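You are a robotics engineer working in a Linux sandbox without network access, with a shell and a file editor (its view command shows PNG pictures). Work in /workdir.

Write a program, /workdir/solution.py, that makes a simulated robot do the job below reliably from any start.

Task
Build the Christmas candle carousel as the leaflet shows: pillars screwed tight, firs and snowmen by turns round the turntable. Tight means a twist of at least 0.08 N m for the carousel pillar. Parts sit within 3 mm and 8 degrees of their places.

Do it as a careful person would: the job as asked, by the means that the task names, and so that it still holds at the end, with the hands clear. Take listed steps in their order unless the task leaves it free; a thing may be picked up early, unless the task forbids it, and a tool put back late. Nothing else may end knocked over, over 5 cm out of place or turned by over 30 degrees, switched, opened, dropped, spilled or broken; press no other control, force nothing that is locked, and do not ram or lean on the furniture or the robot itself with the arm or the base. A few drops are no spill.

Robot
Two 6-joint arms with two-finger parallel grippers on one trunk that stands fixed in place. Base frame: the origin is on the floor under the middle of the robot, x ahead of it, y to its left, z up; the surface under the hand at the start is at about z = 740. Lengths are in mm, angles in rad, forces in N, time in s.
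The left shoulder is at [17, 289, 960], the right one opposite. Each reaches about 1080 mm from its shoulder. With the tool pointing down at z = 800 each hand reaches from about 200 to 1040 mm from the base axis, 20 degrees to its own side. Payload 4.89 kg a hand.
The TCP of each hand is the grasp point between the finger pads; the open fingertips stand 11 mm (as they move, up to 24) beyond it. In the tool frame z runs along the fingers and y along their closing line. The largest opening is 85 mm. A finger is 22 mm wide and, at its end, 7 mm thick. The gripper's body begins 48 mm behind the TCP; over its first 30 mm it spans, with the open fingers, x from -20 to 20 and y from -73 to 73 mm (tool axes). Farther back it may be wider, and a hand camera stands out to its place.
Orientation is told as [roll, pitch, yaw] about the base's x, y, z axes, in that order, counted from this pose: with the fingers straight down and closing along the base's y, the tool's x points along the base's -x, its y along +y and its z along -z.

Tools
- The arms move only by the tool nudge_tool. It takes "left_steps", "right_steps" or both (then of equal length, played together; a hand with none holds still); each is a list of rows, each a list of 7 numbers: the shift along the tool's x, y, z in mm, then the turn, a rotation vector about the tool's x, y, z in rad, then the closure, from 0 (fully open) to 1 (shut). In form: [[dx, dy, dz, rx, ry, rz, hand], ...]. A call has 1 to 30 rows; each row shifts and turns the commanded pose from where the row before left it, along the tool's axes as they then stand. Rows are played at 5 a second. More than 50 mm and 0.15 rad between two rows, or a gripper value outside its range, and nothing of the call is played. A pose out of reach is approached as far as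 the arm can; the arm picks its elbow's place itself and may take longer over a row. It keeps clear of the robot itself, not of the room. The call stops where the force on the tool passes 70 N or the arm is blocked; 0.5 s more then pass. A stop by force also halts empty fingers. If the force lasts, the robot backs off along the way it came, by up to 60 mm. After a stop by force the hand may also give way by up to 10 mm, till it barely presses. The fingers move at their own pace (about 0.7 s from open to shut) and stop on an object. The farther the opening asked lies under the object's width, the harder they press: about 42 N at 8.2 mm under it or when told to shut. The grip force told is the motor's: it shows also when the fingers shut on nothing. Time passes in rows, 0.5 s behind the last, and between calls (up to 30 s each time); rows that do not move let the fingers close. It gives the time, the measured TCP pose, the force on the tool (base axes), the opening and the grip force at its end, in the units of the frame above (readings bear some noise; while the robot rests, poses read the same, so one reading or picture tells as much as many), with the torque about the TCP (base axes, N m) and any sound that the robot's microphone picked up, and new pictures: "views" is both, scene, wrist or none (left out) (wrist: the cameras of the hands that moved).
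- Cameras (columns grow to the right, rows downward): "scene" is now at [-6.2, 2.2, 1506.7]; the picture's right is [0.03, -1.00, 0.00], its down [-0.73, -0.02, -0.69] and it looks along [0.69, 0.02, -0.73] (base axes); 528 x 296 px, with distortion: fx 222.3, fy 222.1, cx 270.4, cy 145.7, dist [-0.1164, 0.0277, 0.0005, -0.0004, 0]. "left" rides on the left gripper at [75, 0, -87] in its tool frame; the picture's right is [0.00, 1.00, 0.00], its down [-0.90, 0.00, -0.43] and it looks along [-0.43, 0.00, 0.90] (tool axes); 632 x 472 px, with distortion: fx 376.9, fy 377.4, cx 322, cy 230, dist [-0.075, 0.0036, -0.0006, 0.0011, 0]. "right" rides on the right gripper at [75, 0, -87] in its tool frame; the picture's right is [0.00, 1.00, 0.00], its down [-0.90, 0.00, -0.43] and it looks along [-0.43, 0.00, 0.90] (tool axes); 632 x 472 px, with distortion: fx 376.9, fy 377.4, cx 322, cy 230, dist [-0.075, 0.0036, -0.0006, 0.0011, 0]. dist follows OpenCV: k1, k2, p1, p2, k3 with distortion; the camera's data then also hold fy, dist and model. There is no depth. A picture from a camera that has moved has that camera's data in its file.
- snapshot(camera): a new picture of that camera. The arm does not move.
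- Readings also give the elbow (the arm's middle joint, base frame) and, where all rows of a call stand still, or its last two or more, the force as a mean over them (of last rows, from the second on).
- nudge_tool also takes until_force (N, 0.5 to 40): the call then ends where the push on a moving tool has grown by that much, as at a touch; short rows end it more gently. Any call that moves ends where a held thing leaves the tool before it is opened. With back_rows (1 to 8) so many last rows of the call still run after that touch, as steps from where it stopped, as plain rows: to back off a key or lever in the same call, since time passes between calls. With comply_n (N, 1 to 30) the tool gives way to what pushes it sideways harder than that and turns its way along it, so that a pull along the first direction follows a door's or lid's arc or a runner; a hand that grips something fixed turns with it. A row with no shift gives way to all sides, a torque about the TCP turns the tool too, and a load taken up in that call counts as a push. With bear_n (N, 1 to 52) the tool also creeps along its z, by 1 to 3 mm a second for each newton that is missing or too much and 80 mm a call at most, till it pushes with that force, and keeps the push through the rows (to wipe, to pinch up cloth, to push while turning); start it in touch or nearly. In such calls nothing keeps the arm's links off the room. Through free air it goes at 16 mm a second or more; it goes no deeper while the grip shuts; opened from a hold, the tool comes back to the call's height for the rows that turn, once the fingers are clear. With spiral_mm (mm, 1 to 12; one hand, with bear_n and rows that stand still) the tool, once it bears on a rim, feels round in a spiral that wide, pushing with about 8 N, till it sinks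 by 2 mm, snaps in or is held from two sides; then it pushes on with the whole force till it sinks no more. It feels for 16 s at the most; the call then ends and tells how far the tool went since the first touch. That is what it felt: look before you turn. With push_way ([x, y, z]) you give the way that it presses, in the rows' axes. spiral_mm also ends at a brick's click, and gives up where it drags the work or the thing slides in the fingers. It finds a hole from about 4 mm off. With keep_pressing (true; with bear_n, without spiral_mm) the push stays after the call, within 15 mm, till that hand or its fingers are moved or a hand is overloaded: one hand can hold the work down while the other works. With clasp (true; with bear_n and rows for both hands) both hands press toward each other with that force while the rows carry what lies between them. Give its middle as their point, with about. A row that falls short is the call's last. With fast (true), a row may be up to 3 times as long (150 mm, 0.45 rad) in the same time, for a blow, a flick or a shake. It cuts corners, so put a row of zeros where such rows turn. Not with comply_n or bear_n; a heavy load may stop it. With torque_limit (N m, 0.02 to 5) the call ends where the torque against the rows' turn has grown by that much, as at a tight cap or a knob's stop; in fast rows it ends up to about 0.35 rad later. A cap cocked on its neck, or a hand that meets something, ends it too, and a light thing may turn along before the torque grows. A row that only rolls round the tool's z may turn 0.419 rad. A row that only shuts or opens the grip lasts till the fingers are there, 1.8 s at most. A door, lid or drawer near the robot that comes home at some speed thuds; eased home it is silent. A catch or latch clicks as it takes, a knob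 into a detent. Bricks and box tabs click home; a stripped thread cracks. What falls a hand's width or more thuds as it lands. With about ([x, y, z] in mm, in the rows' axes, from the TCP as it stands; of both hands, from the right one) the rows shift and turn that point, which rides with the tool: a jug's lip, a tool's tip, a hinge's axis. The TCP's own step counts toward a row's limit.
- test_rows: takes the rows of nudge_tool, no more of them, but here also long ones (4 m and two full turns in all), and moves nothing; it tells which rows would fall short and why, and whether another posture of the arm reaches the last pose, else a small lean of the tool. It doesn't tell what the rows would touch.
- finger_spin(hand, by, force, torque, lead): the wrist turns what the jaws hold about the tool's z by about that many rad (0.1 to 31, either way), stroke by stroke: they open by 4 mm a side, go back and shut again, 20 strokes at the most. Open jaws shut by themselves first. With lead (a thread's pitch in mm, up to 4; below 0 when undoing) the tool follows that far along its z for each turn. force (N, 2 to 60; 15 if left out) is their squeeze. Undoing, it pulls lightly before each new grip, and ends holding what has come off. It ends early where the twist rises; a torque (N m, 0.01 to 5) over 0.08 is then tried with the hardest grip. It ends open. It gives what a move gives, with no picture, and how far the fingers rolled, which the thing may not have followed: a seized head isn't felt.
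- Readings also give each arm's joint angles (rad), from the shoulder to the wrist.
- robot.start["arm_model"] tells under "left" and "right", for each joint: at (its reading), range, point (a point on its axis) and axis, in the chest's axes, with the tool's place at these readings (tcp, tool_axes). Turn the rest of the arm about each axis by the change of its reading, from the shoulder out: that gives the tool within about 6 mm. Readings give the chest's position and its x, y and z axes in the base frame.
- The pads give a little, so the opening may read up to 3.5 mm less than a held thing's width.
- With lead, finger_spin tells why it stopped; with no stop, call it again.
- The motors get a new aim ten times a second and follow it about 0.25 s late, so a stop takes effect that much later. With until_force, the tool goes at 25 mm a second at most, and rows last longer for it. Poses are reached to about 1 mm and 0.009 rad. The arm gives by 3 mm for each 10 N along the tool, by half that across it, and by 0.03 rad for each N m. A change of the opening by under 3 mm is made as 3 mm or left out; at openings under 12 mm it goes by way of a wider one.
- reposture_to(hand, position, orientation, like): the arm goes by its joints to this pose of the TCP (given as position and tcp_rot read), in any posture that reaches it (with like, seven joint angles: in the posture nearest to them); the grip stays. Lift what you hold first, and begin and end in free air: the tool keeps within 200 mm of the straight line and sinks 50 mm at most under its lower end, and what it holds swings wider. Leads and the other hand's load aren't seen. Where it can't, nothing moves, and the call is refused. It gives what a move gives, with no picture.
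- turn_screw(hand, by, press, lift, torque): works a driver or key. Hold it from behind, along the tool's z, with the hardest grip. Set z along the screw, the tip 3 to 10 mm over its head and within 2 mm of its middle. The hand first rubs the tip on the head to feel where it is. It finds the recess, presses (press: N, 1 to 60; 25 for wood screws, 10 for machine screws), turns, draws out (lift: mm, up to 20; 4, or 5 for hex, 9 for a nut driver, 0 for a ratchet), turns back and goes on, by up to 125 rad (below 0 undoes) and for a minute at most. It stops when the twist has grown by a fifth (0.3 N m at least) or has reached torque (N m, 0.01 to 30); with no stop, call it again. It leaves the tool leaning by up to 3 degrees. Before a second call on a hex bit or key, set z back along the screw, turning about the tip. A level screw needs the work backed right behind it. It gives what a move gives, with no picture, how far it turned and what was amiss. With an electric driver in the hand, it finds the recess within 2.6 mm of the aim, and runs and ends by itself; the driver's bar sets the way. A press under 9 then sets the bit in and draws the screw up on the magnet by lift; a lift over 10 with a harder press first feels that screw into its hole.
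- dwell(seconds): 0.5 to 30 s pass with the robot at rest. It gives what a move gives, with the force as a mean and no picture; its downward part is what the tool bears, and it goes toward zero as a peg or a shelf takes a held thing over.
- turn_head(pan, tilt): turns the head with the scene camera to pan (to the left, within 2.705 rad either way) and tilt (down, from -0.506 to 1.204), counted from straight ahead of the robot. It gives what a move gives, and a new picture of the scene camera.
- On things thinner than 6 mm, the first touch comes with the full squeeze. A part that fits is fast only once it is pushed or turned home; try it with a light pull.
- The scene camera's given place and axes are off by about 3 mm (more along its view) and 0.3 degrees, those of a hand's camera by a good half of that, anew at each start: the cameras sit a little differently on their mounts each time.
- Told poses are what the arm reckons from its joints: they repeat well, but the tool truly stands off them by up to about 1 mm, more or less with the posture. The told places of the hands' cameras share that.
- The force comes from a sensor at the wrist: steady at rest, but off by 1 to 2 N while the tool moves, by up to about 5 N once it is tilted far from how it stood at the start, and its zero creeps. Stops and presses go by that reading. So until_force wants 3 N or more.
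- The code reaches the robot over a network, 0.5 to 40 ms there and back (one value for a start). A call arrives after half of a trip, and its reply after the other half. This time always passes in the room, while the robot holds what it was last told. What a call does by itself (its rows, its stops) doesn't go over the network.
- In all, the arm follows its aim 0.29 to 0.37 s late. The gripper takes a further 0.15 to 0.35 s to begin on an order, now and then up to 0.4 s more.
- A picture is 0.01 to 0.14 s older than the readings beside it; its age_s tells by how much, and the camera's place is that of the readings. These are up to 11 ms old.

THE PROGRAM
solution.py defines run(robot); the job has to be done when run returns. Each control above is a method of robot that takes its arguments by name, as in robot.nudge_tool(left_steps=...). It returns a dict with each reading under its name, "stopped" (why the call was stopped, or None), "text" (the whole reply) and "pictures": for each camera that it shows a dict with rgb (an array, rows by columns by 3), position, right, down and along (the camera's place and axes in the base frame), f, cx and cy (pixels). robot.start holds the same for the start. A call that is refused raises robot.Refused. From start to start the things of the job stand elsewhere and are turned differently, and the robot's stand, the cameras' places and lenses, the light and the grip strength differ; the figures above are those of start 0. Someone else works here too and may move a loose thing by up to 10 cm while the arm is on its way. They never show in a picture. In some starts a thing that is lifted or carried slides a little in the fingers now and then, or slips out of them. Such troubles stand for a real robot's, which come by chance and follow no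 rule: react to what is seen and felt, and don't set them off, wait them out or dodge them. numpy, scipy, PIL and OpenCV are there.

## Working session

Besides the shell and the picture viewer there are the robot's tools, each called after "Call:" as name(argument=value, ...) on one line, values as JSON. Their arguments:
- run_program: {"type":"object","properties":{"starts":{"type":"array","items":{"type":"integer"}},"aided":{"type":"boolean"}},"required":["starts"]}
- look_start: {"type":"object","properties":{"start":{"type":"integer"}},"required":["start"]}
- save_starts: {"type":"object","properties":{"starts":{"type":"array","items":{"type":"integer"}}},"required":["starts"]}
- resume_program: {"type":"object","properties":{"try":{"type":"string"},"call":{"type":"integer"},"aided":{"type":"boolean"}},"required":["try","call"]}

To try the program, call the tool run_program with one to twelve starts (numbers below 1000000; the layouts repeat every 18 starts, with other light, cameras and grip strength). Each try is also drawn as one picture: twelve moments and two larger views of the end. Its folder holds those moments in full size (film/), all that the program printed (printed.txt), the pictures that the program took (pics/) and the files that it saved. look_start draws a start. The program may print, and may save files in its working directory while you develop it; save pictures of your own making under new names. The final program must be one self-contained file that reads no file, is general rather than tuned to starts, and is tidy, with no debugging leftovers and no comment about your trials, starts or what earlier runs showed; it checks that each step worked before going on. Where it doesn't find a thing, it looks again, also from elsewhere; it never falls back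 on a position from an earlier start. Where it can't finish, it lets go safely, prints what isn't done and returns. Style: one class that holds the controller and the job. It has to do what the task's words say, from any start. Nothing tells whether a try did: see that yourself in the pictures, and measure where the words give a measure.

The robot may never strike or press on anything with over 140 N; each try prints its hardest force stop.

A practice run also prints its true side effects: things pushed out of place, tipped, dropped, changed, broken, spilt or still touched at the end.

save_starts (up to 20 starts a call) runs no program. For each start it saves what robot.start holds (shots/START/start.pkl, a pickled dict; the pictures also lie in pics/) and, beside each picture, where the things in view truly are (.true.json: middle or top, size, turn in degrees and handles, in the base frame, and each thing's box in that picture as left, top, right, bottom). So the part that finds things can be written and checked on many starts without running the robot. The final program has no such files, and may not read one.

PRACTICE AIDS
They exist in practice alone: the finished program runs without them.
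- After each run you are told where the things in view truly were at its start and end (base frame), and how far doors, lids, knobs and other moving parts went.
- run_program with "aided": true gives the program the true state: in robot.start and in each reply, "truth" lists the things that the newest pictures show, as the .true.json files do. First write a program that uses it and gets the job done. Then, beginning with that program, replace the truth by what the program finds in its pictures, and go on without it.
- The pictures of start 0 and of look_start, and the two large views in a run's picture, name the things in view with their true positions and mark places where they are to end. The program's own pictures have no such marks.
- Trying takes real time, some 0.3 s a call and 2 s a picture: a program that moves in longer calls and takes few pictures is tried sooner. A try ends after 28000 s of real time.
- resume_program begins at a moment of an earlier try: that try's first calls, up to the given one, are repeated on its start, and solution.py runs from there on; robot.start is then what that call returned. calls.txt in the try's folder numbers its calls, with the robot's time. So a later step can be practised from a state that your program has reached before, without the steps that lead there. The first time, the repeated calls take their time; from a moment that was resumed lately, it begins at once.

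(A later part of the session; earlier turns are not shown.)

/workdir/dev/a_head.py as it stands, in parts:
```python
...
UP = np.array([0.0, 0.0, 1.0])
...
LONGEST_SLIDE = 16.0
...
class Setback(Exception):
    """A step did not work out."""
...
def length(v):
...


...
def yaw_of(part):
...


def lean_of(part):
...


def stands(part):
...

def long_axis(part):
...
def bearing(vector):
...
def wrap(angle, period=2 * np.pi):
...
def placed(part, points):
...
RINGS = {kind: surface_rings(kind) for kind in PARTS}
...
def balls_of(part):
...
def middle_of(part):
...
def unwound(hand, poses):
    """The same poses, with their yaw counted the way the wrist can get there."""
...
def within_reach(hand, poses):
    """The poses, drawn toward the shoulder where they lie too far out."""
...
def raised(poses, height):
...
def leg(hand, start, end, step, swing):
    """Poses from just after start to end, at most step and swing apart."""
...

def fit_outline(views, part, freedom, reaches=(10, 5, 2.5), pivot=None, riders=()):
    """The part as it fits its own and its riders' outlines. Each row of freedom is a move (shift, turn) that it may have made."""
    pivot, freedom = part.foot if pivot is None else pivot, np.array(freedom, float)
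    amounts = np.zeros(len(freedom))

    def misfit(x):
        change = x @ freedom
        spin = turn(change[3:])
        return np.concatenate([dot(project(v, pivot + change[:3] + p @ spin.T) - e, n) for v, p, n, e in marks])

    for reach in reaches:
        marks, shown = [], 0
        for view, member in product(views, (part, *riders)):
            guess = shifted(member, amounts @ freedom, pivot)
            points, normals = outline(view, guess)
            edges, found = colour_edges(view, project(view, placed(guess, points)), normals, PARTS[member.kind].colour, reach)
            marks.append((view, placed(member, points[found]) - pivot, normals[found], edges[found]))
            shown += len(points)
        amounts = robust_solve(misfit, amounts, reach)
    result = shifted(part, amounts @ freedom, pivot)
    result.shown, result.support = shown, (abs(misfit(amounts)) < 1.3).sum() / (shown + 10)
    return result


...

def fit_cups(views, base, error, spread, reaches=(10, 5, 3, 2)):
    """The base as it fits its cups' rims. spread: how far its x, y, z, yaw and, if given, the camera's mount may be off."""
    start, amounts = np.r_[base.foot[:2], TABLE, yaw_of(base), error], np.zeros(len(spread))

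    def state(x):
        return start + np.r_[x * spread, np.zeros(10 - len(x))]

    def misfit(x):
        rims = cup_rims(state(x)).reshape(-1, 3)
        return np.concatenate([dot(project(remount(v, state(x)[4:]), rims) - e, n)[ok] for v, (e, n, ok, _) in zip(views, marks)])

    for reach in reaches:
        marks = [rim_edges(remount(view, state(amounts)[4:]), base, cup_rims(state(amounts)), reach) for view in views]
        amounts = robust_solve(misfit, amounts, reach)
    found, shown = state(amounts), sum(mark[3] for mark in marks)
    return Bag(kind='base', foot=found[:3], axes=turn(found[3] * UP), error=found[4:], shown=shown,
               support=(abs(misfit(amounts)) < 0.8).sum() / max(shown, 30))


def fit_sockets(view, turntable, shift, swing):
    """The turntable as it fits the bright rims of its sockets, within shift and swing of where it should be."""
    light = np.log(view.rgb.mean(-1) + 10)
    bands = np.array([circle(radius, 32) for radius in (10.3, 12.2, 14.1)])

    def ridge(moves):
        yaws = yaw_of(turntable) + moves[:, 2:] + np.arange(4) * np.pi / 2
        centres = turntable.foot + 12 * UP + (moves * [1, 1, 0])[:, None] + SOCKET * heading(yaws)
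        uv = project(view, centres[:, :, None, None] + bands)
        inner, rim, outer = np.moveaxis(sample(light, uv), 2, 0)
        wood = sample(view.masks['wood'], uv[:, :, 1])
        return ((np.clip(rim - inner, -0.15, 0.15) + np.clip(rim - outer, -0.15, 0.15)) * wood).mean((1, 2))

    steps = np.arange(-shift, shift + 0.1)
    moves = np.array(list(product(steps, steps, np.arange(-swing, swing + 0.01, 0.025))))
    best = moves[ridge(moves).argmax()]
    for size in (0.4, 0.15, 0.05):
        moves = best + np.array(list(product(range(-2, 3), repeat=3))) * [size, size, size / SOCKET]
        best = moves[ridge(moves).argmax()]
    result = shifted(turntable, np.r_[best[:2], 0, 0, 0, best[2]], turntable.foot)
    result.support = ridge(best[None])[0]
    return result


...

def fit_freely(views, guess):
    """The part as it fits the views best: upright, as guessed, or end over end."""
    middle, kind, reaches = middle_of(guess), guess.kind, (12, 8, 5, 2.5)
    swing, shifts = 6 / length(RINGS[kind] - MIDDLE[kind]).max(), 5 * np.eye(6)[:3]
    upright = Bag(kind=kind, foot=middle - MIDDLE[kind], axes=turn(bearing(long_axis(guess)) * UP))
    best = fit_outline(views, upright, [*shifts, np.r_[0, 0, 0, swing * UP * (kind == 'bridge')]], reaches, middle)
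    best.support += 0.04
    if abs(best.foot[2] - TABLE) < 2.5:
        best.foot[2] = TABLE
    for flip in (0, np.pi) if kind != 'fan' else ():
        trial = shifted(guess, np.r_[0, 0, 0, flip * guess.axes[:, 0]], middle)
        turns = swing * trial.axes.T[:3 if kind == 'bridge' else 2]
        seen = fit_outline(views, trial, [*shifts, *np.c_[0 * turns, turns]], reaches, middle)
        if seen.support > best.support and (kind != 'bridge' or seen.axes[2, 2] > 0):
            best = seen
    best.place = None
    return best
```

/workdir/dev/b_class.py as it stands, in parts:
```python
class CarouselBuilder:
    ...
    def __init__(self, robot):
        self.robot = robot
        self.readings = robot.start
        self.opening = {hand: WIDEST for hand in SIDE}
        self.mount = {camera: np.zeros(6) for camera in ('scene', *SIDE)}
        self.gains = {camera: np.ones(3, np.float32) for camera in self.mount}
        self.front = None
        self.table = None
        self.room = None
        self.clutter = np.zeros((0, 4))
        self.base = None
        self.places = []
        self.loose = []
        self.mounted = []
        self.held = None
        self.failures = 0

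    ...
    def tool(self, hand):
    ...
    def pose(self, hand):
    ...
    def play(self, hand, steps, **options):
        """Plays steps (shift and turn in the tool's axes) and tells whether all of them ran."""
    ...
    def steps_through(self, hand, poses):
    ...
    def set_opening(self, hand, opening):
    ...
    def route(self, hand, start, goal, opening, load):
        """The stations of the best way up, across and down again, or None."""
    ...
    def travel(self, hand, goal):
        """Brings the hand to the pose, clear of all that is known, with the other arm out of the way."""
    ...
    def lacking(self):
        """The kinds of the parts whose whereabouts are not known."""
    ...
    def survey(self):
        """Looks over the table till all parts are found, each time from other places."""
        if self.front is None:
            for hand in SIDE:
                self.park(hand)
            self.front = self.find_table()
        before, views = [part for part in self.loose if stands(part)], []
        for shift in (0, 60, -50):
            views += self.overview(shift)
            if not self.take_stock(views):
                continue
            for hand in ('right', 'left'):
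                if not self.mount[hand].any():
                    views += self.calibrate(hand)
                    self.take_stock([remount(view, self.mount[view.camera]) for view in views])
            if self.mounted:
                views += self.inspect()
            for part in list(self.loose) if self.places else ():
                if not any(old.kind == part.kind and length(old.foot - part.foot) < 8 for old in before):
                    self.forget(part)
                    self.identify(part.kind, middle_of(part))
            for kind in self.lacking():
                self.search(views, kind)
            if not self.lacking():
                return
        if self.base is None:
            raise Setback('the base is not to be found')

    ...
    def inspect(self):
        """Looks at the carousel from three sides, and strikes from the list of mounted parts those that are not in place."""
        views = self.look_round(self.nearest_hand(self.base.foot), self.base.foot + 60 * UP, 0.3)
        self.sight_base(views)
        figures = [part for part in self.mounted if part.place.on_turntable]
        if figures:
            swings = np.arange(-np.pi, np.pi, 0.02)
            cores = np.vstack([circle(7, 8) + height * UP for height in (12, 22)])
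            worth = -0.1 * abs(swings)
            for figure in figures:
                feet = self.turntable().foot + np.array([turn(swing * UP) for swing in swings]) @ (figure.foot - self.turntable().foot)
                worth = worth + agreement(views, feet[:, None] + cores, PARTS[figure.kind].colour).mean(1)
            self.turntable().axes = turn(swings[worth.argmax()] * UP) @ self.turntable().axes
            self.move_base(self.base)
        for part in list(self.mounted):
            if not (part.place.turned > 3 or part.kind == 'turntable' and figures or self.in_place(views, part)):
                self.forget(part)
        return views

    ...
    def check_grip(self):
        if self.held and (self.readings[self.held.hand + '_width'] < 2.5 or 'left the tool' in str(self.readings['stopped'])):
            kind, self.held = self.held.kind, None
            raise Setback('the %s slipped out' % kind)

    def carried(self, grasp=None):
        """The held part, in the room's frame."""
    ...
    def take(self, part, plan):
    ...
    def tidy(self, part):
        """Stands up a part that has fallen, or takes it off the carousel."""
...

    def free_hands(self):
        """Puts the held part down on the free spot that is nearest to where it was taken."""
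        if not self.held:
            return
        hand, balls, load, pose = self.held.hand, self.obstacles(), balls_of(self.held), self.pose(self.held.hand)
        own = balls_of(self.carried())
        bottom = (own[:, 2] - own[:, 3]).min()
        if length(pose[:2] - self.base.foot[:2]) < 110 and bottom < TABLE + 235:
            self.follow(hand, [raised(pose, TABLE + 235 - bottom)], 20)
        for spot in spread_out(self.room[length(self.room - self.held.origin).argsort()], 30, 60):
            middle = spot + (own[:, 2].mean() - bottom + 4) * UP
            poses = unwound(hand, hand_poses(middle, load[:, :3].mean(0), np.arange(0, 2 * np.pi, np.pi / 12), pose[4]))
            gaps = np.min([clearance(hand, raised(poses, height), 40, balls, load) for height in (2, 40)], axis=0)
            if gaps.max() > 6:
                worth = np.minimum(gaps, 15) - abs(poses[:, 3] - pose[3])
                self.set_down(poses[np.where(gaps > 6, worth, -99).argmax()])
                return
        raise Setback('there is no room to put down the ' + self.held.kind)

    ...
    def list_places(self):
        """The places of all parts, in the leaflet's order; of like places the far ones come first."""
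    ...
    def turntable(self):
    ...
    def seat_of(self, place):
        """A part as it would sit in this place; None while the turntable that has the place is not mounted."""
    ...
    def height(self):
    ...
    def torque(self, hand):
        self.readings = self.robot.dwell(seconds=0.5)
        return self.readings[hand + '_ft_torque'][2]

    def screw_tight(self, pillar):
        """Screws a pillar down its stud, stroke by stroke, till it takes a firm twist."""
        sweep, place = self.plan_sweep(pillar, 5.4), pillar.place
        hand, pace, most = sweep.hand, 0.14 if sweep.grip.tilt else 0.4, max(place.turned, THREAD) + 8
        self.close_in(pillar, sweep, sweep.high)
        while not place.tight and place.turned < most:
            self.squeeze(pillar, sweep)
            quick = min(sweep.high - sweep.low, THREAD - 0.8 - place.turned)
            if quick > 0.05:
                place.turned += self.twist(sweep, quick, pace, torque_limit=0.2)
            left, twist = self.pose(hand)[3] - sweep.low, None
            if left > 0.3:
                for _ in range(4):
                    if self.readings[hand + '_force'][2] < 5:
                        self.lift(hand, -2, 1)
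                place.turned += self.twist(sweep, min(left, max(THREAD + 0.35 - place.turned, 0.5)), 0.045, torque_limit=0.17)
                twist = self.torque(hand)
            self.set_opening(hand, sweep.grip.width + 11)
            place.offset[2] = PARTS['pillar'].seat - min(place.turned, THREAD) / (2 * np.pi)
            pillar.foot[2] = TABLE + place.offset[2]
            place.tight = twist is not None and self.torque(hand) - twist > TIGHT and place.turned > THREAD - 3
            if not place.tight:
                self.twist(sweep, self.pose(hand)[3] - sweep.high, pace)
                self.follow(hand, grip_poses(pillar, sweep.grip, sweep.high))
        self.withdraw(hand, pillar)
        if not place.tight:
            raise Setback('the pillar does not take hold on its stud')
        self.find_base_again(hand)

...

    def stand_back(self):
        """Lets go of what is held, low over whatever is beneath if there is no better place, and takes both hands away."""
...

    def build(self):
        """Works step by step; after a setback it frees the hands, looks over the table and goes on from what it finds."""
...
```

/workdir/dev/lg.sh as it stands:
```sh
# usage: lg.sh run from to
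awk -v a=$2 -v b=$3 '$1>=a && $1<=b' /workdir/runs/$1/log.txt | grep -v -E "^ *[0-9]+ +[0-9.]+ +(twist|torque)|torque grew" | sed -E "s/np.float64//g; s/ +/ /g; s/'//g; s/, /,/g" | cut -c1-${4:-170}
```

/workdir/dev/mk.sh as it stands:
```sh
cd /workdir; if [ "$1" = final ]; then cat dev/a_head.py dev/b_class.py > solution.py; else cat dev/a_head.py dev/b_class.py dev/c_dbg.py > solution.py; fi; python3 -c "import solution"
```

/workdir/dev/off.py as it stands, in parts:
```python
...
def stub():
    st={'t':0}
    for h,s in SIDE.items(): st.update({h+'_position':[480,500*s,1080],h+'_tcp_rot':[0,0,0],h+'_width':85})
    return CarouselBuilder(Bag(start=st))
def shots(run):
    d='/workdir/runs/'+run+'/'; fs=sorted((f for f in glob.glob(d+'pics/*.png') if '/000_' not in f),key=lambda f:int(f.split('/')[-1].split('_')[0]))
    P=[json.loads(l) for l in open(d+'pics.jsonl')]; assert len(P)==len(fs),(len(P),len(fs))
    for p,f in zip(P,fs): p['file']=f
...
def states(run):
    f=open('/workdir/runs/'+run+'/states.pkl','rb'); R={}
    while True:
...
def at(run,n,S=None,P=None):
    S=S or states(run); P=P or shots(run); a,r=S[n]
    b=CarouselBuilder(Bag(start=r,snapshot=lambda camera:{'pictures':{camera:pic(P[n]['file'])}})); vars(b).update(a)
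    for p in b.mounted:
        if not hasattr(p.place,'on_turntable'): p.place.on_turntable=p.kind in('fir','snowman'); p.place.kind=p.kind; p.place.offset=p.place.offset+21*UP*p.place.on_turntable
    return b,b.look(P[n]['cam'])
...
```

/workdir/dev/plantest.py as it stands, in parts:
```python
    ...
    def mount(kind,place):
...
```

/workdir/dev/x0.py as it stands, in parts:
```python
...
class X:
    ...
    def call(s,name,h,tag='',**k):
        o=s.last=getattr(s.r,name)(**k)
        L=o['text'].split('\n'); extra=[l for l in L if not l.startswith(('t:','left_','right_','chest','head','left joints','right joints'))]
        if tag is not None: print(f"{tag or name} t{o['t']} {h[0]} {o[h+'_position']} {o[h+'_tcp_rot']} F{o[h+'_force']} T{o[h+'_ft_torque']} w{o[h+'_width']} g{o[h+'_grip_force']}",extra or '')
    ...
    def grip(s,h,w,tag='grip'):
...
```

```bash
cd /workdir; cp dev/c_dbg.py dev/old_c2.py; cat > dev/c_dbg.py <<'EOF'


import json, time, traceback, pickle, copy, sys
INJECT=0.0      # chance that the debug harness lets a carried part fall
MOST_INJECTED=4
MODE='full'
class Dbg(CarouselBuilder):
    LIMIT=12
    def __init__(s,robot):
        super().__init__(robot); s.f=open('log.txt','w'); s.depth=0; s.truth=[]; s.n=0; s.all=[]; s.bad=0; s.npic=0; s.g=open('pics.jsonl','w'); s.states=open('states.pkl','wb'); s.why=''
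        s.rng=np.random.default_rng(int(abs(robot.start['pictures']['scene']['rgb'].astype(int).sum()))); s.injected=0; s.inj_ok=False
        class P:
            def __getattr__(_,name):
                fn=getattr(robot,name)
                if name in('start','Refused'): return fn
                def call(**k):
                    o=fn(**k); s.n+=1
                    if o.get('truth') and name=='snapshot':
                        s.truth=o['truth']; s.all=(s.all+[s.truth])[-8:]
                    if name=='snapshot':
                        why=[]; fr=sys._getframe(2)
                        while fr and len(why)<5:
                            if fr.f_code.co_name not in why and fr.f_code.co_name not in('<listcomp>','g'): why.append(fr.f_code.co_name)
                            fr=fr.f_back
                        s.npic+=1
                        print(json.dumps(dict(n=s.n,t=s.readings['t'],why=why[0],whys=why,cam=k['camera'],w=s.readings.get(k['camera']+'_width'),held=s.held and s.held.kind,truth=o.get('truth'))),file=s.g,flush=True)
                        pickle.dump((s.n,{a:b for a,b in vars(s).items() if a in('opening','mount','gains','front','base','loose','mounted','held','places','clutter','failures')},{a:b for a,b in s.readings.items() if a not in('pictures','text','truth')}),s.states); s.states.flush()
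                    extra=[l for l in o['text'].split('\n') if not l.startswith(('t:','left_','right_','chest','head','left joints','right joints')) and name!='snapshot' and l and 'changed by as much' not in l and 'torque grew' not in l]
                    extra=[l for l in extra if not l.startswith(('bear_n','spiral','feeling'))] if 'bear_n' in k else extra
                    if extra: s.log('!!',str(extra)[:200],*([s.held.kind,'from',s.held.origin,'at',np.array(o[s.held.hand+'_position'])] if s.held else []))
                    return o
                return call
        s.robot=P()
    def log(s,*a):
        print(f'{s.n:4d} {s.readings["t"]:6.1f}','  '*s.depth,*[np.round(x,1 if isinstance(x,np.ndarray) else 2).tolist() if isinstance(x,(np.ndarray,float,np.floating)) else x for x in a],file=s.f,flush=True)
    def true(s,p,wide=False):
        T=[t for tr in (s.all[-3:][::-1] if wide else [s.truth]) for t in tr if p.kind in t['name']]
        if not T: return ''
        mid=placed(p,RINGS[p.kind][-1,0,2]/2*UP); t=min(T,key=lambda t:length(np.array(t['centre'])-mid))
        return f"true d{np.round(np.array(t['centre'])-mid,1).tolist()} z{t['foot_top_z'][0]} tilt{t['tilt']} yaw{t['yaw']}"
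    def sight(s,v,p):
        a=p.foot.copy(); LAST.clear()
        try: super().sight(v,p)
        finally: s.log('sight',p.kind,p.foot,'moved',p.foot-a,LAST,s.true(p))
    def sight_base(s,v):
        a=s.base.foot.copy(); y=yaw_of(s.base); LAST.clear()
        try: return super().sight_base(v)
        finally: s.log('base',s.base.foot,np.degrees(yaw_of(s.base)),'moved',s.base.foot-a,np.degrees(yaw_of(s.base)-y),LAST)
    def sight_carried(s,v,*k):
        LAST.clear()
        try: return super().sight_carried(v,*k)
        finally: s.log('held',s.held.kind,'d',s.carried().foot-s.carried(s.held.as_taken).foot,'w',s.readings[s.held.hand+'_width'],LAST,s.true(s.carried()))
    def sight_turntable(s,v):
        t=s.turntable(); y=yaw_of(t); LAST.clear()
        try: super().sight_turntable(v)
        finally: s.log('sockets',np.degrees(wrap(yaw_of(t)-y)),np.degrees(yaw_of(t)),LAST,s.true(t))
    def settle(s,h,point,it):
        n=s.n; super().settle(h,point,it); p,A=s.tool(h); s.log('settle',s.n-n,point-p-A@it)
    def sink(s,h,spec):
        super().sink(h,spec); s.log('sink',s.held.kind,s.height(),'seat',spec.seat,'entry',spec.entry)
    def push_down(s,h,rows,**k):
        a=s.carried().foot; super().push_down(h,rows,**k); s.log('feel' if k else 'push',s.held.kind,s.height(),s.carried().foot-a)
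    def twist(s,sw,angle,pace,**k):
        f=s.readings[sw.hand+'_force'][2]; r=super().twist(sw,angle,pace,**k)
        if angle>0: s.log('twist',angle,r,'press',f,s.readings[sw.hand+'_ft_torque'][2])
        return r
    def torque(s,h):
        r=super().torque(h); s.log('torque',r); return r
    def plan(s,*a):
        t=time.time(); r=super().plan(*a); s.log('plan',a[0].kind,a[0].foot,'tight'*a[3],r and (r.hand,r.grip.tilt,r.grip.height,r.grip.offset,round(float(r.worth),1),np.round([*r.take[3:],*r.put[3:]],2).tolist()),time.time()-t); return r
    def plan_sweep(s,*a):
        r=super().plan_sweep(*a); s.log('sweep',r.hand,r.grip.tilt,r.low,r.high); return r
    def take_stock(s,v):
        r=super().take_stock(v)
        def err(p): return int(min([length(np.array(t['centre'][:2])-placed(p,RINGS[p.kind][-1,0,2]/2*UP)[:2]) for T in s.all for t in T if p.kind in t['name']],default=-1))
        s.log('stock',len(v),r,' '.join(f'{p.kind[:4]}({p.foot[0]:.0f},{p.foot[1]:.0f},{p.foot[2]:.0f})e{err(p)}' for p in s.loose if err(p)>6 or p.foot[2]>741),len(s.clutter),'lacking',s.lacking())
        pickle.dump((s.table,s.room),open('room.pkl','wb')); return r
    def calibrate(s,h):
        LAST.clear(); r=super().calibrate(h); s.log('calib',h,s.mount[h][:3],s.mount[h][3:]*1e3,s.base.foot,LAST); return r
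    def search(s,v,kind):
        T={t['name']:t for tr in s.all for t in tr if kind in t['name']}
        s.log('search',kind,[(np.round(t['centre']).astype(int).tolist(),t['tilt']) for t in T.values()]); t=time.time(); s.depth+=1
        try: return super().search(v,kind)
        finally: s.depth-=1
    def identify(s,kind,spot):
        FREE.clear(); r=super().identify(kind,spot); p=FREE[-1]
        s.log('identify',kind,spot,r,'mid',middle_of(p),'lean',np.degrees(lean_of(p)),'bearing',np.degrees(bearing(long_axis(p))),'sup',p.support,s.true(p,True)); return r
    def in_place(s,v,p):
        LAST.clear(); r=super().in_place(v,p)
        if not r or LAST['out']<0.5: s.log('in_place',p.kind,r,LAST,s.true(p,True))
        return r
    def move_clear(s,hand,goal):
        if s.held and s.held.hand==hand and s.inj_ok:
            s.inj_ok=False
            g=within_reach(hand,unwound(hand,goal))[0]; load=balls_of(s.held)
            st=s.route(hand,s.pose(hand),g,s.readings[hand+'_width'],np.vstack([load,load-np.r_[LONGEST_SLIDE*s.tool(hand)[1][2],0]]))
            if st is not None:
                P=np.vstack([leg(hand,a,b,30,.135) for a,b in zip(st,st[1:])]); k=s.rng.integers(1,max(2,int(len(P)*(0.6 if MODE=='drops' else 1))))
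                s.play(hand,s.steps_through(hand,P[:k])); c=s.carried(); s.log('INJECT',c.kind,c.foot); s.injected+=1
                s.held=None; s.set_opening(hand,s.readings[hand+'_width']+12); s.play(hand,[np.zeros(6)]*3); s.set_opening(hand,0)
                raise Setback('the %s slipped out'%c.kind)
        return super().move_clear(hand,goal)
    def mount_part(s,part,place,plan):
        s.inj_ok=s.injected<MOST_INJECTED and s.rng.random()<INJECT*{'fan':.5}.get(part.kind,1)
        try: return super().mount_part(part,place,plan)
        finally: s.inj_ok=False
def step(name):
    def g(s,*a):
        s.log('STEP',name,getattr(a[0],'kind','') if a else ''); s.depth+=1
        try: return getattr(CarouselBuilder,name)(s,*a)
        except Setback as e:
            if not hasattr(e,'told'):
                e.told=True; s.log('SETBACK',e); s.bad+=1
                if s.bad>=s.LIMIT+s.injected: raise RuntimeError('too many setbacks')
            raise
        finally: s.depth-=1
    setattr(Dbg,name,g)
for n in('survey','fill','tidy','screw_tight','inspect','restand','relay','present','stand_back','free_hands'): step(n)
LAST={}; FREE=[]
def spy(name):
    fn=globals()[name]
    def g(*a,**k):
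        r=fn(*a,**k)
        if name=='fit_freely': FREE.append(r); return r
        LAST[name[4:7]]=max(round(float(r.support),2),LAST.get(name[4:7],0))
        if hasattr(r,'shown'): LAST['n'+name[4]]=int(r.shown)
        return r
    globals()[name]=g
for n in('fit_outline','fit_cups','fit_sockets','fit_freely'): spy(n)
def drops(b):
    b.survey(); b.places=b.list_places()
    for kind in b.rng.permutation(['pillar','candle','fir','snowman','finial','turntable','candle','pillar','bridge'])[:MOST_INJECTED]:
        for attempt in range(4):
            try:
                if attempt: b.free_hands(); b.survey()
                else:
                    part=[p for p in b.loose if p.kind==kind and stands(p)][0]
                    goal=[b.seat_of(q) for q in b.places if q.kind==('candle' if kind in('fir','snowman') else kind)][0]; goal.kind=kind
                    plan=b.plan(part,goal,10,False)
                    if not plan: break
                    b.log('STEP drop',kind); b.take(part,plan); b.inj_ok=True
                    b.travel(plan.hand,raised(plan.put,60+b.rng.random()*60))
                for p in list(b.loose):
                    if not stands(p) or length(balls_of(p)[:,:2]-b.base.foot[:2]).min()<85: b.tidy(p)
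                for p in list(b.loose):
                    if not stands(p): b.tidy(p)
                break
            except Setback as e:
                if not hasattr(e,'told'): b.log('SETBACK',e)
            except IndexError: break
    b.stand_back()
def run(robot):
    b=Dbg(robot)
    try: drops(b) if MODE=='drops' else b.build()
    except Exception as e:
        b.log('FAILED',traceback.format_exc()[-900:]); print('FAILED',repr(e))
    b.log('END')
EOF
sed -i "s/^MODE=.*/MODE='drops'/" dev/c_dbg.py; sh dev/mk.sh
```

```text
(no output)
```

Call:
run_program(starts=[36,37,38,39,40,41,42,43], aided=true)

```text
start 36: the program ran to its end; ended at 405 s after 212 calls; force stops 0; side effects: none; picture: runs/016_start36/film.png
truly, at the start (base frame, mm): carousel base middle [713.0, -68.0, 755.0], turned -105.0 degrees; finial middle [848.0, 280.0, 754.0], turned -177.0 degrees; carousel turntable middle [820.0, -277.0, 835.0], turned 59.0 degrees; wooden fir middle [658.0, -224.0, 768.0], turned 178.0 degrees; wooden snowman middle [540.0, 68.0, 767.0], turned -154.0 degrees; wooden fir middle [639.0, -362.0, 768.0], turned -145.0 degrees; wooden snowman middle [665.0, -312.0, 767.0], turned -125.0 degrees; carousel bridge middle [560.0, -93.0, 746.0], turned -81.0 degrees; fan wheel middle [647.0, 215.0, 760.0], turned -32.0 degrees; short candle middle [612.0, -253.0, 771.0], turned 57.0 degrees; short candle middle [483.0, -311.0, 771.0], turned -29.0 degrees; short candle middle [545.0, -300.0, 775.0], turned -90.0 degrees; short candle middle [566.0, -406.0, 771.0], turned 83.0 degrees; carousel pillar middle [819.0, 123.0, 814.0], turned -89.0 degrees; carousel pillar middle [867.0, 177.0, 814.0], turned -54.0 degrees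; card holder middle [545.0, -280.0, 749.0], turned -90.0 degrees
truly, at the end (base frame, mm): carousel base middle [713.0, -68.0, 755.0], turned -105.0 degrees; finial middle [870.0, -87.0, 754.0], turned 179.0 degrees; carousel turntable middle [822.0, -264.0, 835.0], turned 58.0 degrees; wooden fir middle [634.0, -190.0, 768.0], turned -108.0 degrees; wooden snowman middle [590.0, 35.0, 767.0], turned -59.0 degrees; wooden fir middle [639.0, -362.0, 768.0], turned -145.0 degrees; wooden snowman middle [665.0, -312.0, 767.0], turned -125.0 degrees; carousel bridge middle [560.0, -93.0, 746.0], turned -81.0 degrees; fan wheel middle [647.0, 215.0, 760.0], turned -32.0 degrees; short candle middle [612.0, -253.0, 771.0], turned 57.0 degrees; short candle middle [483.0, -311.0, 771.0], turned -29.0 degrees; short candle middle [545.0, -300.0, 775.0], turned -90.0 degrees; short candle middle [566.0, -406.0, 771.0], turned 83.0 degrees; carousel pillar middle [819.0, 123.0, 814.0], turned -89.0 degrees; carousel pillar middle [866.0, 124.0, 814.0], turned -76.0 degrees; card holder middle [545.0, -280.0, 749.0], turned -90.0 degrees

start 37: the program ran to its end; ended at 1303 s after 581 calls; force stops 0; side effects: none; picture: runs/016_start37/film.png
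truly, at the start (base frame, mm): carousel base middle [821.0, 32.0, 755.0], turned -94.0 degrees; finial middle [681.0, 85.0, 754.0], turned 57.0 degrees; finial middle [854.0, 223.0, 754.0], turned -147.0 degrees; carousel turntable middle [898.0, -163.0, 835.0], turned -79.0 degrees; wooden fir middle [665.0, -53.0, 768.0], turned -138.0 degrees; wooden snowman middle [676.0, 164.0, 767.0], turned 75.0 degrees; wooden fir middle [846.0, -262.0, 768.0], turned 67.0 degrees; wooden snowman middle [668.0, 11.0, 767.0], turned -134.0 degrees; carousel bridge middle [572.0, 28.0, 746.0], turned -115.0 degrees; fan wheel middle [655.0, 409.0, 760.0], turned -15.0 degrees; short candle middle [745.0, -168.0, 771.0], turned -50.0 degrees; short candle middle [586.0, -142.0, 775.0], turned -101.0 degrees; short candle middle [696.0, -101.0, 771.0], turned -143.0 degrees; short candle middle [595.0, -282.0, 771.0], turned 49.0 degrees; carousel pillar middle [798.0, 177.0, 814.0], turned -73.0 degrees; carousel pillar middle [722.0, 252.0, 814.0], turned -83.0 degrees
truly, at the end (base frame, mm): carousel base middle [821.0, 32.0, 755.0], turned -94.0 degrees; finial middle [606.0, 152.0, 754.0], turned -5.0 degrees; finial middle [854.0, 223.0, 754.0], turned -147.0 degrees; carousel turntable middle [898.0, -163.0, 835.0], turned -79.0 degrees; wooden fir middle [665.0, -53.0, 768.0], turned -138.0 degrees; wooden snowman middle [648.0, 191.0, 751.0], turned 45.0 degrees; wooden fir middle [647.0, -204.0, 768.0], turned -70.0 degrees; wooden snowman middle [668.0, 11.0, 767.0], turned -134.0 degrees; carousel bridge middle [572.0, 26.0, 746.0], turned -115.0 degrees; fan wheel middle [655.0, 409.0, 760.0], turned -15.0 degrees; short candle middle [745.0, -168.0, 771.0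], turned -50.0 degrees; short candle middle [586.0, -142.0, 775.0], turned -101.0 degrees; short candle middle [695.0, -101.0, 771.0], turned -143.0 degrees; short candle middle [595.0, -282.0, 771.0], turned 49.0 degrees; carousel pillar middle [798.0, 177.0, 814.0], turned -73.0 degrees; carousel pillar middle [722.0, 252.0, 814.0], turned -83.0 degrees

start 38: the program ran to its end; ended at 576 s after 272 calls; force stops 0; side effects: none; picture: runs/016_start38/film.png
truly, at the start (base frame, mm): carousel base middle [781.0, 58.0, 755.0], turned -3.0 degrees; finial middle [595.0, -12.0, 754.0], turned -86.0 degrees; finial middle [588.0, 99.0, 754.0], turned -78.0 degrees; carousel turntable middle [753.0, -132.0, 835.0], turned 65.0 degrees; wooden fir middle [636.0, -29.0, 768.0], turned -8.0 degrees; wooden snowman middle [745.0, -231.0, 767.0], turned 26.0 degrees; wooden fir middle [642.0, -274.0, 768.0], turned -156.0 degrees; wooden snowman middle [650.0, -111.0, 767.0], turned 33.0 degrees; carousel bridge middle [517.0, 49.0, 746.0], turned -85.0 degrees; fan wheel middle [620.0, 294.0, 760.0], turned 75.0 degrees; short candle middle [511.0, -92.0, 775.0], turned -94.0 degrees; short candle middle [649.0, -166.0, 771.0], turned 89.0 degrees; short candle middle [650.0, -201.0, 771.0], turned 9.0 degrees; short candle middle [567.0, -263.0, 771.0], turned -154.0 degrees; carousel pillar middle [846.0, 220.0, 814.0], turned -123.0 degrees; carousel pillar middle [765.0, 282.0, 814.0], turned -127.0 degrees
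truly, at the end (base frame, mm): carousel base middle [781.0, 58.0, 755.0], turned -3.0 degrees; finial middle [590.0, 36.0, 754.0], turned 74.0 degrees; finial middle [588.0, 99.0, 754.0], turned -78.0 degrees; carousel turntable middle [757.0, -96.0, 835.0], turned 67.0 degrees; wooden fir middle [592.0, -29.0, 768.0], turned 115.0 degrees; wooden snowman middle [745.0, -231.0, 767.0], turned 26.0 degrees; wooden fir middle [642.0, -274.0, 768.0], turned -156.0 degrees; wooden snowman middle [650.0, -111.0, 767.0], turned 33.0 degrees; carousel bridge middle [517.0, 49.0, 746.0], turned -85.0 degrees; fan wheel middle [620.0, 294.0, 760.0], turned 75.0 degrees; short candle middle [511.0, -92.0, 775.0], turned -94.0 degrees; short candle middle [720.0, -109.0, 753.0], turned 100.0 degrees; short candle middle [650.0, -201.0, 771.0], turned 9.0 degrees; short candle middle [567.0, -263.0, 771.0], turned -154.0 degrees; carousel pillar middle [846.0, 220.0, 814.0], turned -123.0 degrees; carousel pillar middle [765.0, 282.0, 814.0], turned -127.0 degrees

start 39: the program ran to its end; ended at 483 s after 232 calls; force stops 0; side effects: none; picture: runs/016_start39/film.png
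truly, at the start (base frame, mm): carousel base middle [689.0, 115.0, 755.0], turned 7.0 degrees; finial middle [627.0, -112.0, 754.0], turned 165.0 degrees; finial middle [858.0, 247.0, 754.0], turned 145.0 degrees; carousel turntable middle [768.0, -133.0, 835.0], turned -171.0 degrees; wooden fir middle [838.0, 71.0, 768.0], turned -119.0 degrees; wooden snowman middle [804.0, -51.0, 767.0], turned 78.0 degrees; wooden fir middle [659.0, -246.0, 768.0], turned 38.0 degrees; wooden snowman middle [509.0, 51.0, 767.0], turned -163.0 degrees; carousel bridge middle [492.0, -117.0, 746.0], turned 88.0 degrees; fan wheel middle [652.0, 332.0, 760.0], turned -98.0 degrees; short candle middle [608.0, -19.0, 771.0], turned 177.0 degrees; short candle middle [601.0, -60.0, 771.0], turned -121.0 degrees; short candle middle [676.0, -82.0, 771.0], turned 109.0 degrees; short candle middle [619.0, -292.0, 771.0], turned -109.0 degrees; carousel pillar middle [859.0, 178.0, 814.0], turned -84.0 degrees; carousel pillar middle [796.0, 275.0, 814.0], turned -114.0 degrees
truly, at the end (base frame, mm): carousel base middle [689.0, 115.0, 755.0], turned 7.0 degrees; finial middle [627.0, -112.0, 754.0], turned 165.0 degrees; finial middle [858.0, 247.0, 754.0], turned 145.0 degrees; carousel turntable middle [768.0, -146.0, 835.0], turned -171.0 degrees; wooden fir middle [514.0, 145.0, 768.0], turned -175.0 degrees; wooden snowman middle [804.0, -51.0, 767.0], turned 78.0 degrees; wooden fir middle [659.0, -246.0, 768.0], turned 38.0 degrees; wooden snowman middle [509.0, 51.0, 767.0], turned -163.0 degrees; carousel bridge middle [492.0, -117.0, 746.0], turned 88.0 degrees; fan wheel middle [652.0, 332.0, 760.0], turned -98.0 degrees; short candle middle [608.0, -19.0, 771.0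], turned 177.0 degrees; short candle middle [601.0, -60.0, 771.0], turned -121.0 degrees; short candle middle [548.0, 0.0, 771.0], turned -95.0 degrees; short candle middle [619.0, -292.0, 771.0], turned -109.0 degrees; carousel pillar middle [859.0, 178.0, 814.0], turned -100.0 degrees; carousel pillar middle [796.0, 275.0, 814.0], turned -114.0 degrees

start 40: the program ran to its end; ended at 854 s after 384 calls; force stops 0; side effects: none; picture: runs/016_start40/film.png
truly, at the start (base frame, mm): carousel base middle [713.0, 71.0, 755.0], turned -92.0 degrees; finial middle [817.0, 379.0, 754.0], turned 46.0 degrees; finial middle [830.0, 227.0, 754.0], turned -148.0 degrees; carousel turntable middle [835.0, -167.0, 835.0], turned 176.0 degrees; wooden fir middle [802.0, -79.0, 768.0], turned -152.0 degrees; wooden snowman middle [850.0, -48.0, 767.0], turned 59.0 degrees; wooden fir middle [714.0, -327.0, 768.0], turned -7.0 degrees; wooden snowman middle [498.0, -340.0, 767.0], turned -155.0 degrees; carousel bridge middle [532.0, 68.0, 746.0], turned 60.0 degrees; fan wheel middle [643.0, 335.0, 760.0], turned -109.0 degrees; short candle middle [725.0, -126.0, 771.0], turned 86.0 degrees; short candle middle [497.0, -147.0, 771.0], turned 132.0 degrees; short candle middle [609.0, -269.0, 771.0], turned -70.0 degrees; short candle middle [621.0, -359.0, 771.0], turned -128.0 degrees; carousel pillar middle [859.0, 99.0, 814.0], turned -60.0 degrees; carousel pillar middle [842.0, 165.0, 814.0], turned -89.0 degrees
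truly, at the end (base frame, mm): carousel base middle [713.0, 71.0, 755.0], turned -92.0 degrees; finial middle [806.0, 190.0, 750.0], turned -61.0 degrees; carousel turntable middle [835.0, -168.0, 835.0], turned 176.0 degrees; wooden fir middle [852.0, -102.0, 753.0], turned -116.0 degrees; wooden snowman middle [850.0, -48.0, 767.0], turned 59.0 degrees; wooden fir middle [714.0, -327.0, 768.0], turned -7.0 degrees; wooden snowman middle [498.0, -340.0, 767.0], turned -155.0 degrees; carousel bridge middle [532.0, 68.0, 746.0], turned 60.0 degrees; fan wheel middle [643.0, 335.0, 760.0], turned -109.0 degrees; short candle middle [725.0, -126.0, 771.0], turned 86.0 degrees; short candle middle [497.0, -147.0, 771.0], turned 132.0 degrees; short candle middle [609.0, -269.0, 771.0], turned -70.0 degrees; short candle middle [621.0, -359.0, 771.0], turned -128.0 degrees; carousel pillar middle [859.0, 99.0, 814.0], turned -60.0 degrees; carousel pillar middle [816.0, 158.0, 814.0], turned -111.0 degrees

start 41: the program ran to its end; ended at 1094 s after 520 calls; force stops 0; side effects: none; picture: runs/016_start41/film.png
truly, at the start (base frame, mm): carousel base middle [792.0, -11.0, 755.0], turned -89.0 degrees; finial middle [801.0, 118.0, 754.0], turned -178.0 degrees; finial middle [949.0, 168.0, 754.0], turned -151.0 degrees; carousel turntable middle [931.0, -189.0, 835.0], turned -130.0 degrees; wooden fir middle [765.0, -133.0, 768.0], turned -89.0 degrees; wooden snowman middle [716.0, -430.0, 767.0], turned -52.0 degrees; wooden fir middle [776.0, -401.0, 768.0], turned 59.0 degrees; wooden snowman middle [865.0, -297.0, 767.0], turned 9.0 degrees; carousel bridge middle [644.0, -17.0, 746.0], turned -78.0 degrees; fan wheel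 middle [770.0, 385.0, 760.0], turned 175.0 degrees; short candle middle [730.0, -291.0, 771.0], turned -150.0 degrees; short candle middle [708.0, -208.0, 771.0], turned -44.0 degrees; short candle middle [590.0, -219.0, 771.0], turned 111.0 degrees; short candle middle [786.0, -314.0, 771.0], turned -83.0 degrees; carousel pillar middle [825.0, 230.0, 814.0], turned -91.0 degrees; carousel pillar middle [878.0, 227.0, 814.0], turned -62.0 degrees
truly, at the end (base frame, mm): carousel base middle [792.0, -11.0, 755.0], turned -89.0 degrees; finial middle [815.0, 171.0, 754.0], turned 177.0 degrees; carousel turntable middle [932.0, -189.0, 835.0], turned -130.0 degrees; wooden fir middle [765.0, -133.0, 768.0], turned -89.0 degrees; wooden snowman middle [716.0, -430.0, 767.0], turned -52.0 degrees; wooden fir middle [776.0, -401.0, 768.0], turned 59.0 degrees; wooden snowman middle [865.0, -297.0, 767.0], turned 9.0 degrees; carousel bridge middle [637.0, -13.0, 746.0], turned -46.0 degrees; fan wheel middle [770.0, 385.0, 760.0], turned 175.0 degrees; short candle middle [730.0, -291.0, 771.0], turned -150.0 degrees; short candle middle [707.0, -209.0, 771.0], turned -62.0 degrees; short candle middle [590.0, -219.0, 771.0], turned 111.0 degrees; short candle middle [786.0, -314.0, 771.0], turned -83.0 degrees; carousel pillar middle [825.0, 230.0, 814.0], turned -91.0 degrees; carousel pillar middle [878.0, 227.0, 814.0], turned -62.0 degrees

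start 42: the program ran to its end; ended at 352 s after 187 calls; force stops 0; side effects: none; picture: runs/016_start42/film.png
truly, at the start (base frame, mm): carousel base middle [781.0, 50.0, 755.0], turned 178.0 degrees; finial middle [520.0, -90.0, 754.0], turned 76.0 degrees; finial middle [669.0, 306.0, 754.0], turned 59.0 degrees; carousel turntable middle [797.0, -221.0, 835.0], turned -52.0 degrees; wooden fir middle [637.0, -130.0, 768.0], turned 101.0 degrees; wooden snowman middle [481.0, -136.0, 767.0], turned 81.0 degrees; wooden fir middle [650.0, -333.0, 768.0], turned -131.0 degrees; wooden snowman middle [655.0, -11.0, 767.0], turned 160.0 degrees; carousel bridge middle [600.0, 79.0, 746.0], turned -94.0 degrees; fan wheel middle [545.0, 279.0, 760.0], turned 11.0 degrees; short candle middle [574.0, -48.0, 771.0], turned 64.0 degrees; short candle middle [574.0, -175.0, 775.0], turned -91.0 degrees; short candle middle [552.0, -318.0, 771.0], turned -44.0 degrees; short candle middle [495.0, -268.0, 771.0], turned -120.0 degrees; carousel pillar middle [725.0, 220.0, 814.0], turned -87.0 degrees; carousel pillar middle [812.0, 304.0, 814.0], turned -58.0 degrees
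truly, at the end (base frame, mm): carousel base middle [781.0, 50.0, 755.0], turned 178.0 degrees; finial middle [520.0, -90.0, 754.0], turned 76.0 degrees; finial middle [669.0, 306.0, 754.0], turned 59.0 degrees; carousel turntable middle [795.0, -167.0, 835.0], turned -47.0 degrees; wooden fir middle [637.0, -130.0, 768.0], turned 101.0 degrees; wooden snowman middle [481.0, -136.0, 767.0], turned 81.0 degrees; wooden fir middle [650.0, -333.0, 768.0], turned -131.0 degrees; wooden snowman middle [655.0, -11.0, 767.0], turned 160.0 degrees; carousel bridge middle [600.0, 79.0, 746.0], turned -94.0 degrees; fan wheel middle [545.0, 279.0, 760.0], turned 11.0 degrees; short candle middle [570.0, -49.0, 771.0], turned 75.0 degrees; short candle middle [575.0, -176.0, 775.0], turned -101.0 degrees; short candle middle [552.0, -318.0, 771.0], turned -44.0 degrees; short candle middle [495.0, -268.0, 771.0], turned -120.0 degrees; carousel pillar middle [724.0, 220.0, 814.0], turned -81.0 degrees; carousel pillar middle [812.0, 304.0, 814.0], turned -58.0 degrees

start 43: the program ran to its end; ended at 372 s after 195 calls; force stops 0; side effects: none; picture: runs/016_start43/film.png
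truly, at the start (base frame, mm): carousel base middle [685.0, 2.0, 755.0], turned -87.0 degrees; finial middle [788.0, 150.0, 754.0], turned -128.0 degrees; finial middle [569.0, 137.0, 754.0], turned 42.0 degrees; carousel turntable middle [760.0, -241.0, 835.0], turned 150.0 degrees; wooden fir middle [638.0, -161.0, 768.0], turned 6.0 degrees; wooden snowman middle [817.0, -96.0, 767.0], turned 20.0 degrees; wooden fir middle [609.0, -332.0, 768.0], turned 5.0 degrees; wooden snowman middle [556.0, -119.0, 767.0], turned 101.0 degrees; carousel bridge middle [524.0, -7.0, 746.0], turned -91.0 degrees; fan wheel middle [613.0, 277.0, 760.0], turned -72.0 degrees; short candle middle [490.0, -151.0, 771.0], turned -132.0 degrees; short candle middle [650.0, -249.0, 771.0], turned 160.0 degrees; short candle middle [482.0, -292.0, 771.0], turned 87.0 degrees; short candle middle [535.0, -363.0, 771.0], turned -144.0 degrees; carousel pillar middle [743.0, 171.0, 814.0], turned -77.0 degrees; carousel pillar middle [764.0, 241.0, 814.0], turned -63.0 degrees
truly, at the end (base frame, mm): carousel base middle [685.0, 2.0, 755.0], turned -87.0 degrees; finial middle [788.0, 150.0, 754.0], turned -128.0 degrees; finial middle [569.0, 137.0, 754.0], turned 42.0 degrees; carousel turntable middle [759.0, -241.0, 835.0], turned 148.0 degrees; wooden fir middle [638.0, -161.0, 768.0], turned 6.0 degrees; wooden snowman middle [817.0, -96.0, 767.0], turned 20.0 degrees; wooden fir middle [609.0, -332.0, 768.0], turned 5.0 degrees; wooden snowman middle [556.0, -119.0, 767.0], turned 101.0 degrees; carousel bridge middle [525.0, -4.0, 746.0], turned -91.0 degrees; fan wheel middle [613.0, 277.0, 760.0], turned -72.0 degrees; short candle middle [490.0, -151.0, 771.0], turned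 -132.0 degrees; short candle middle [621.0, -230.0, 771.0], turned 94.0 degrees; short candle middle [482.0, -292.0, 771.0], turned 87.0 degrees; short candle middle [535.0, -363.0, 771.0], turned -144.0 degrees; carousel pillar middle [742.0, 172.0, 814.0], turned -82.0 degrees; carousel pillar middle [764.0, 241.0, 814.0], turned -63.0 degrees
```

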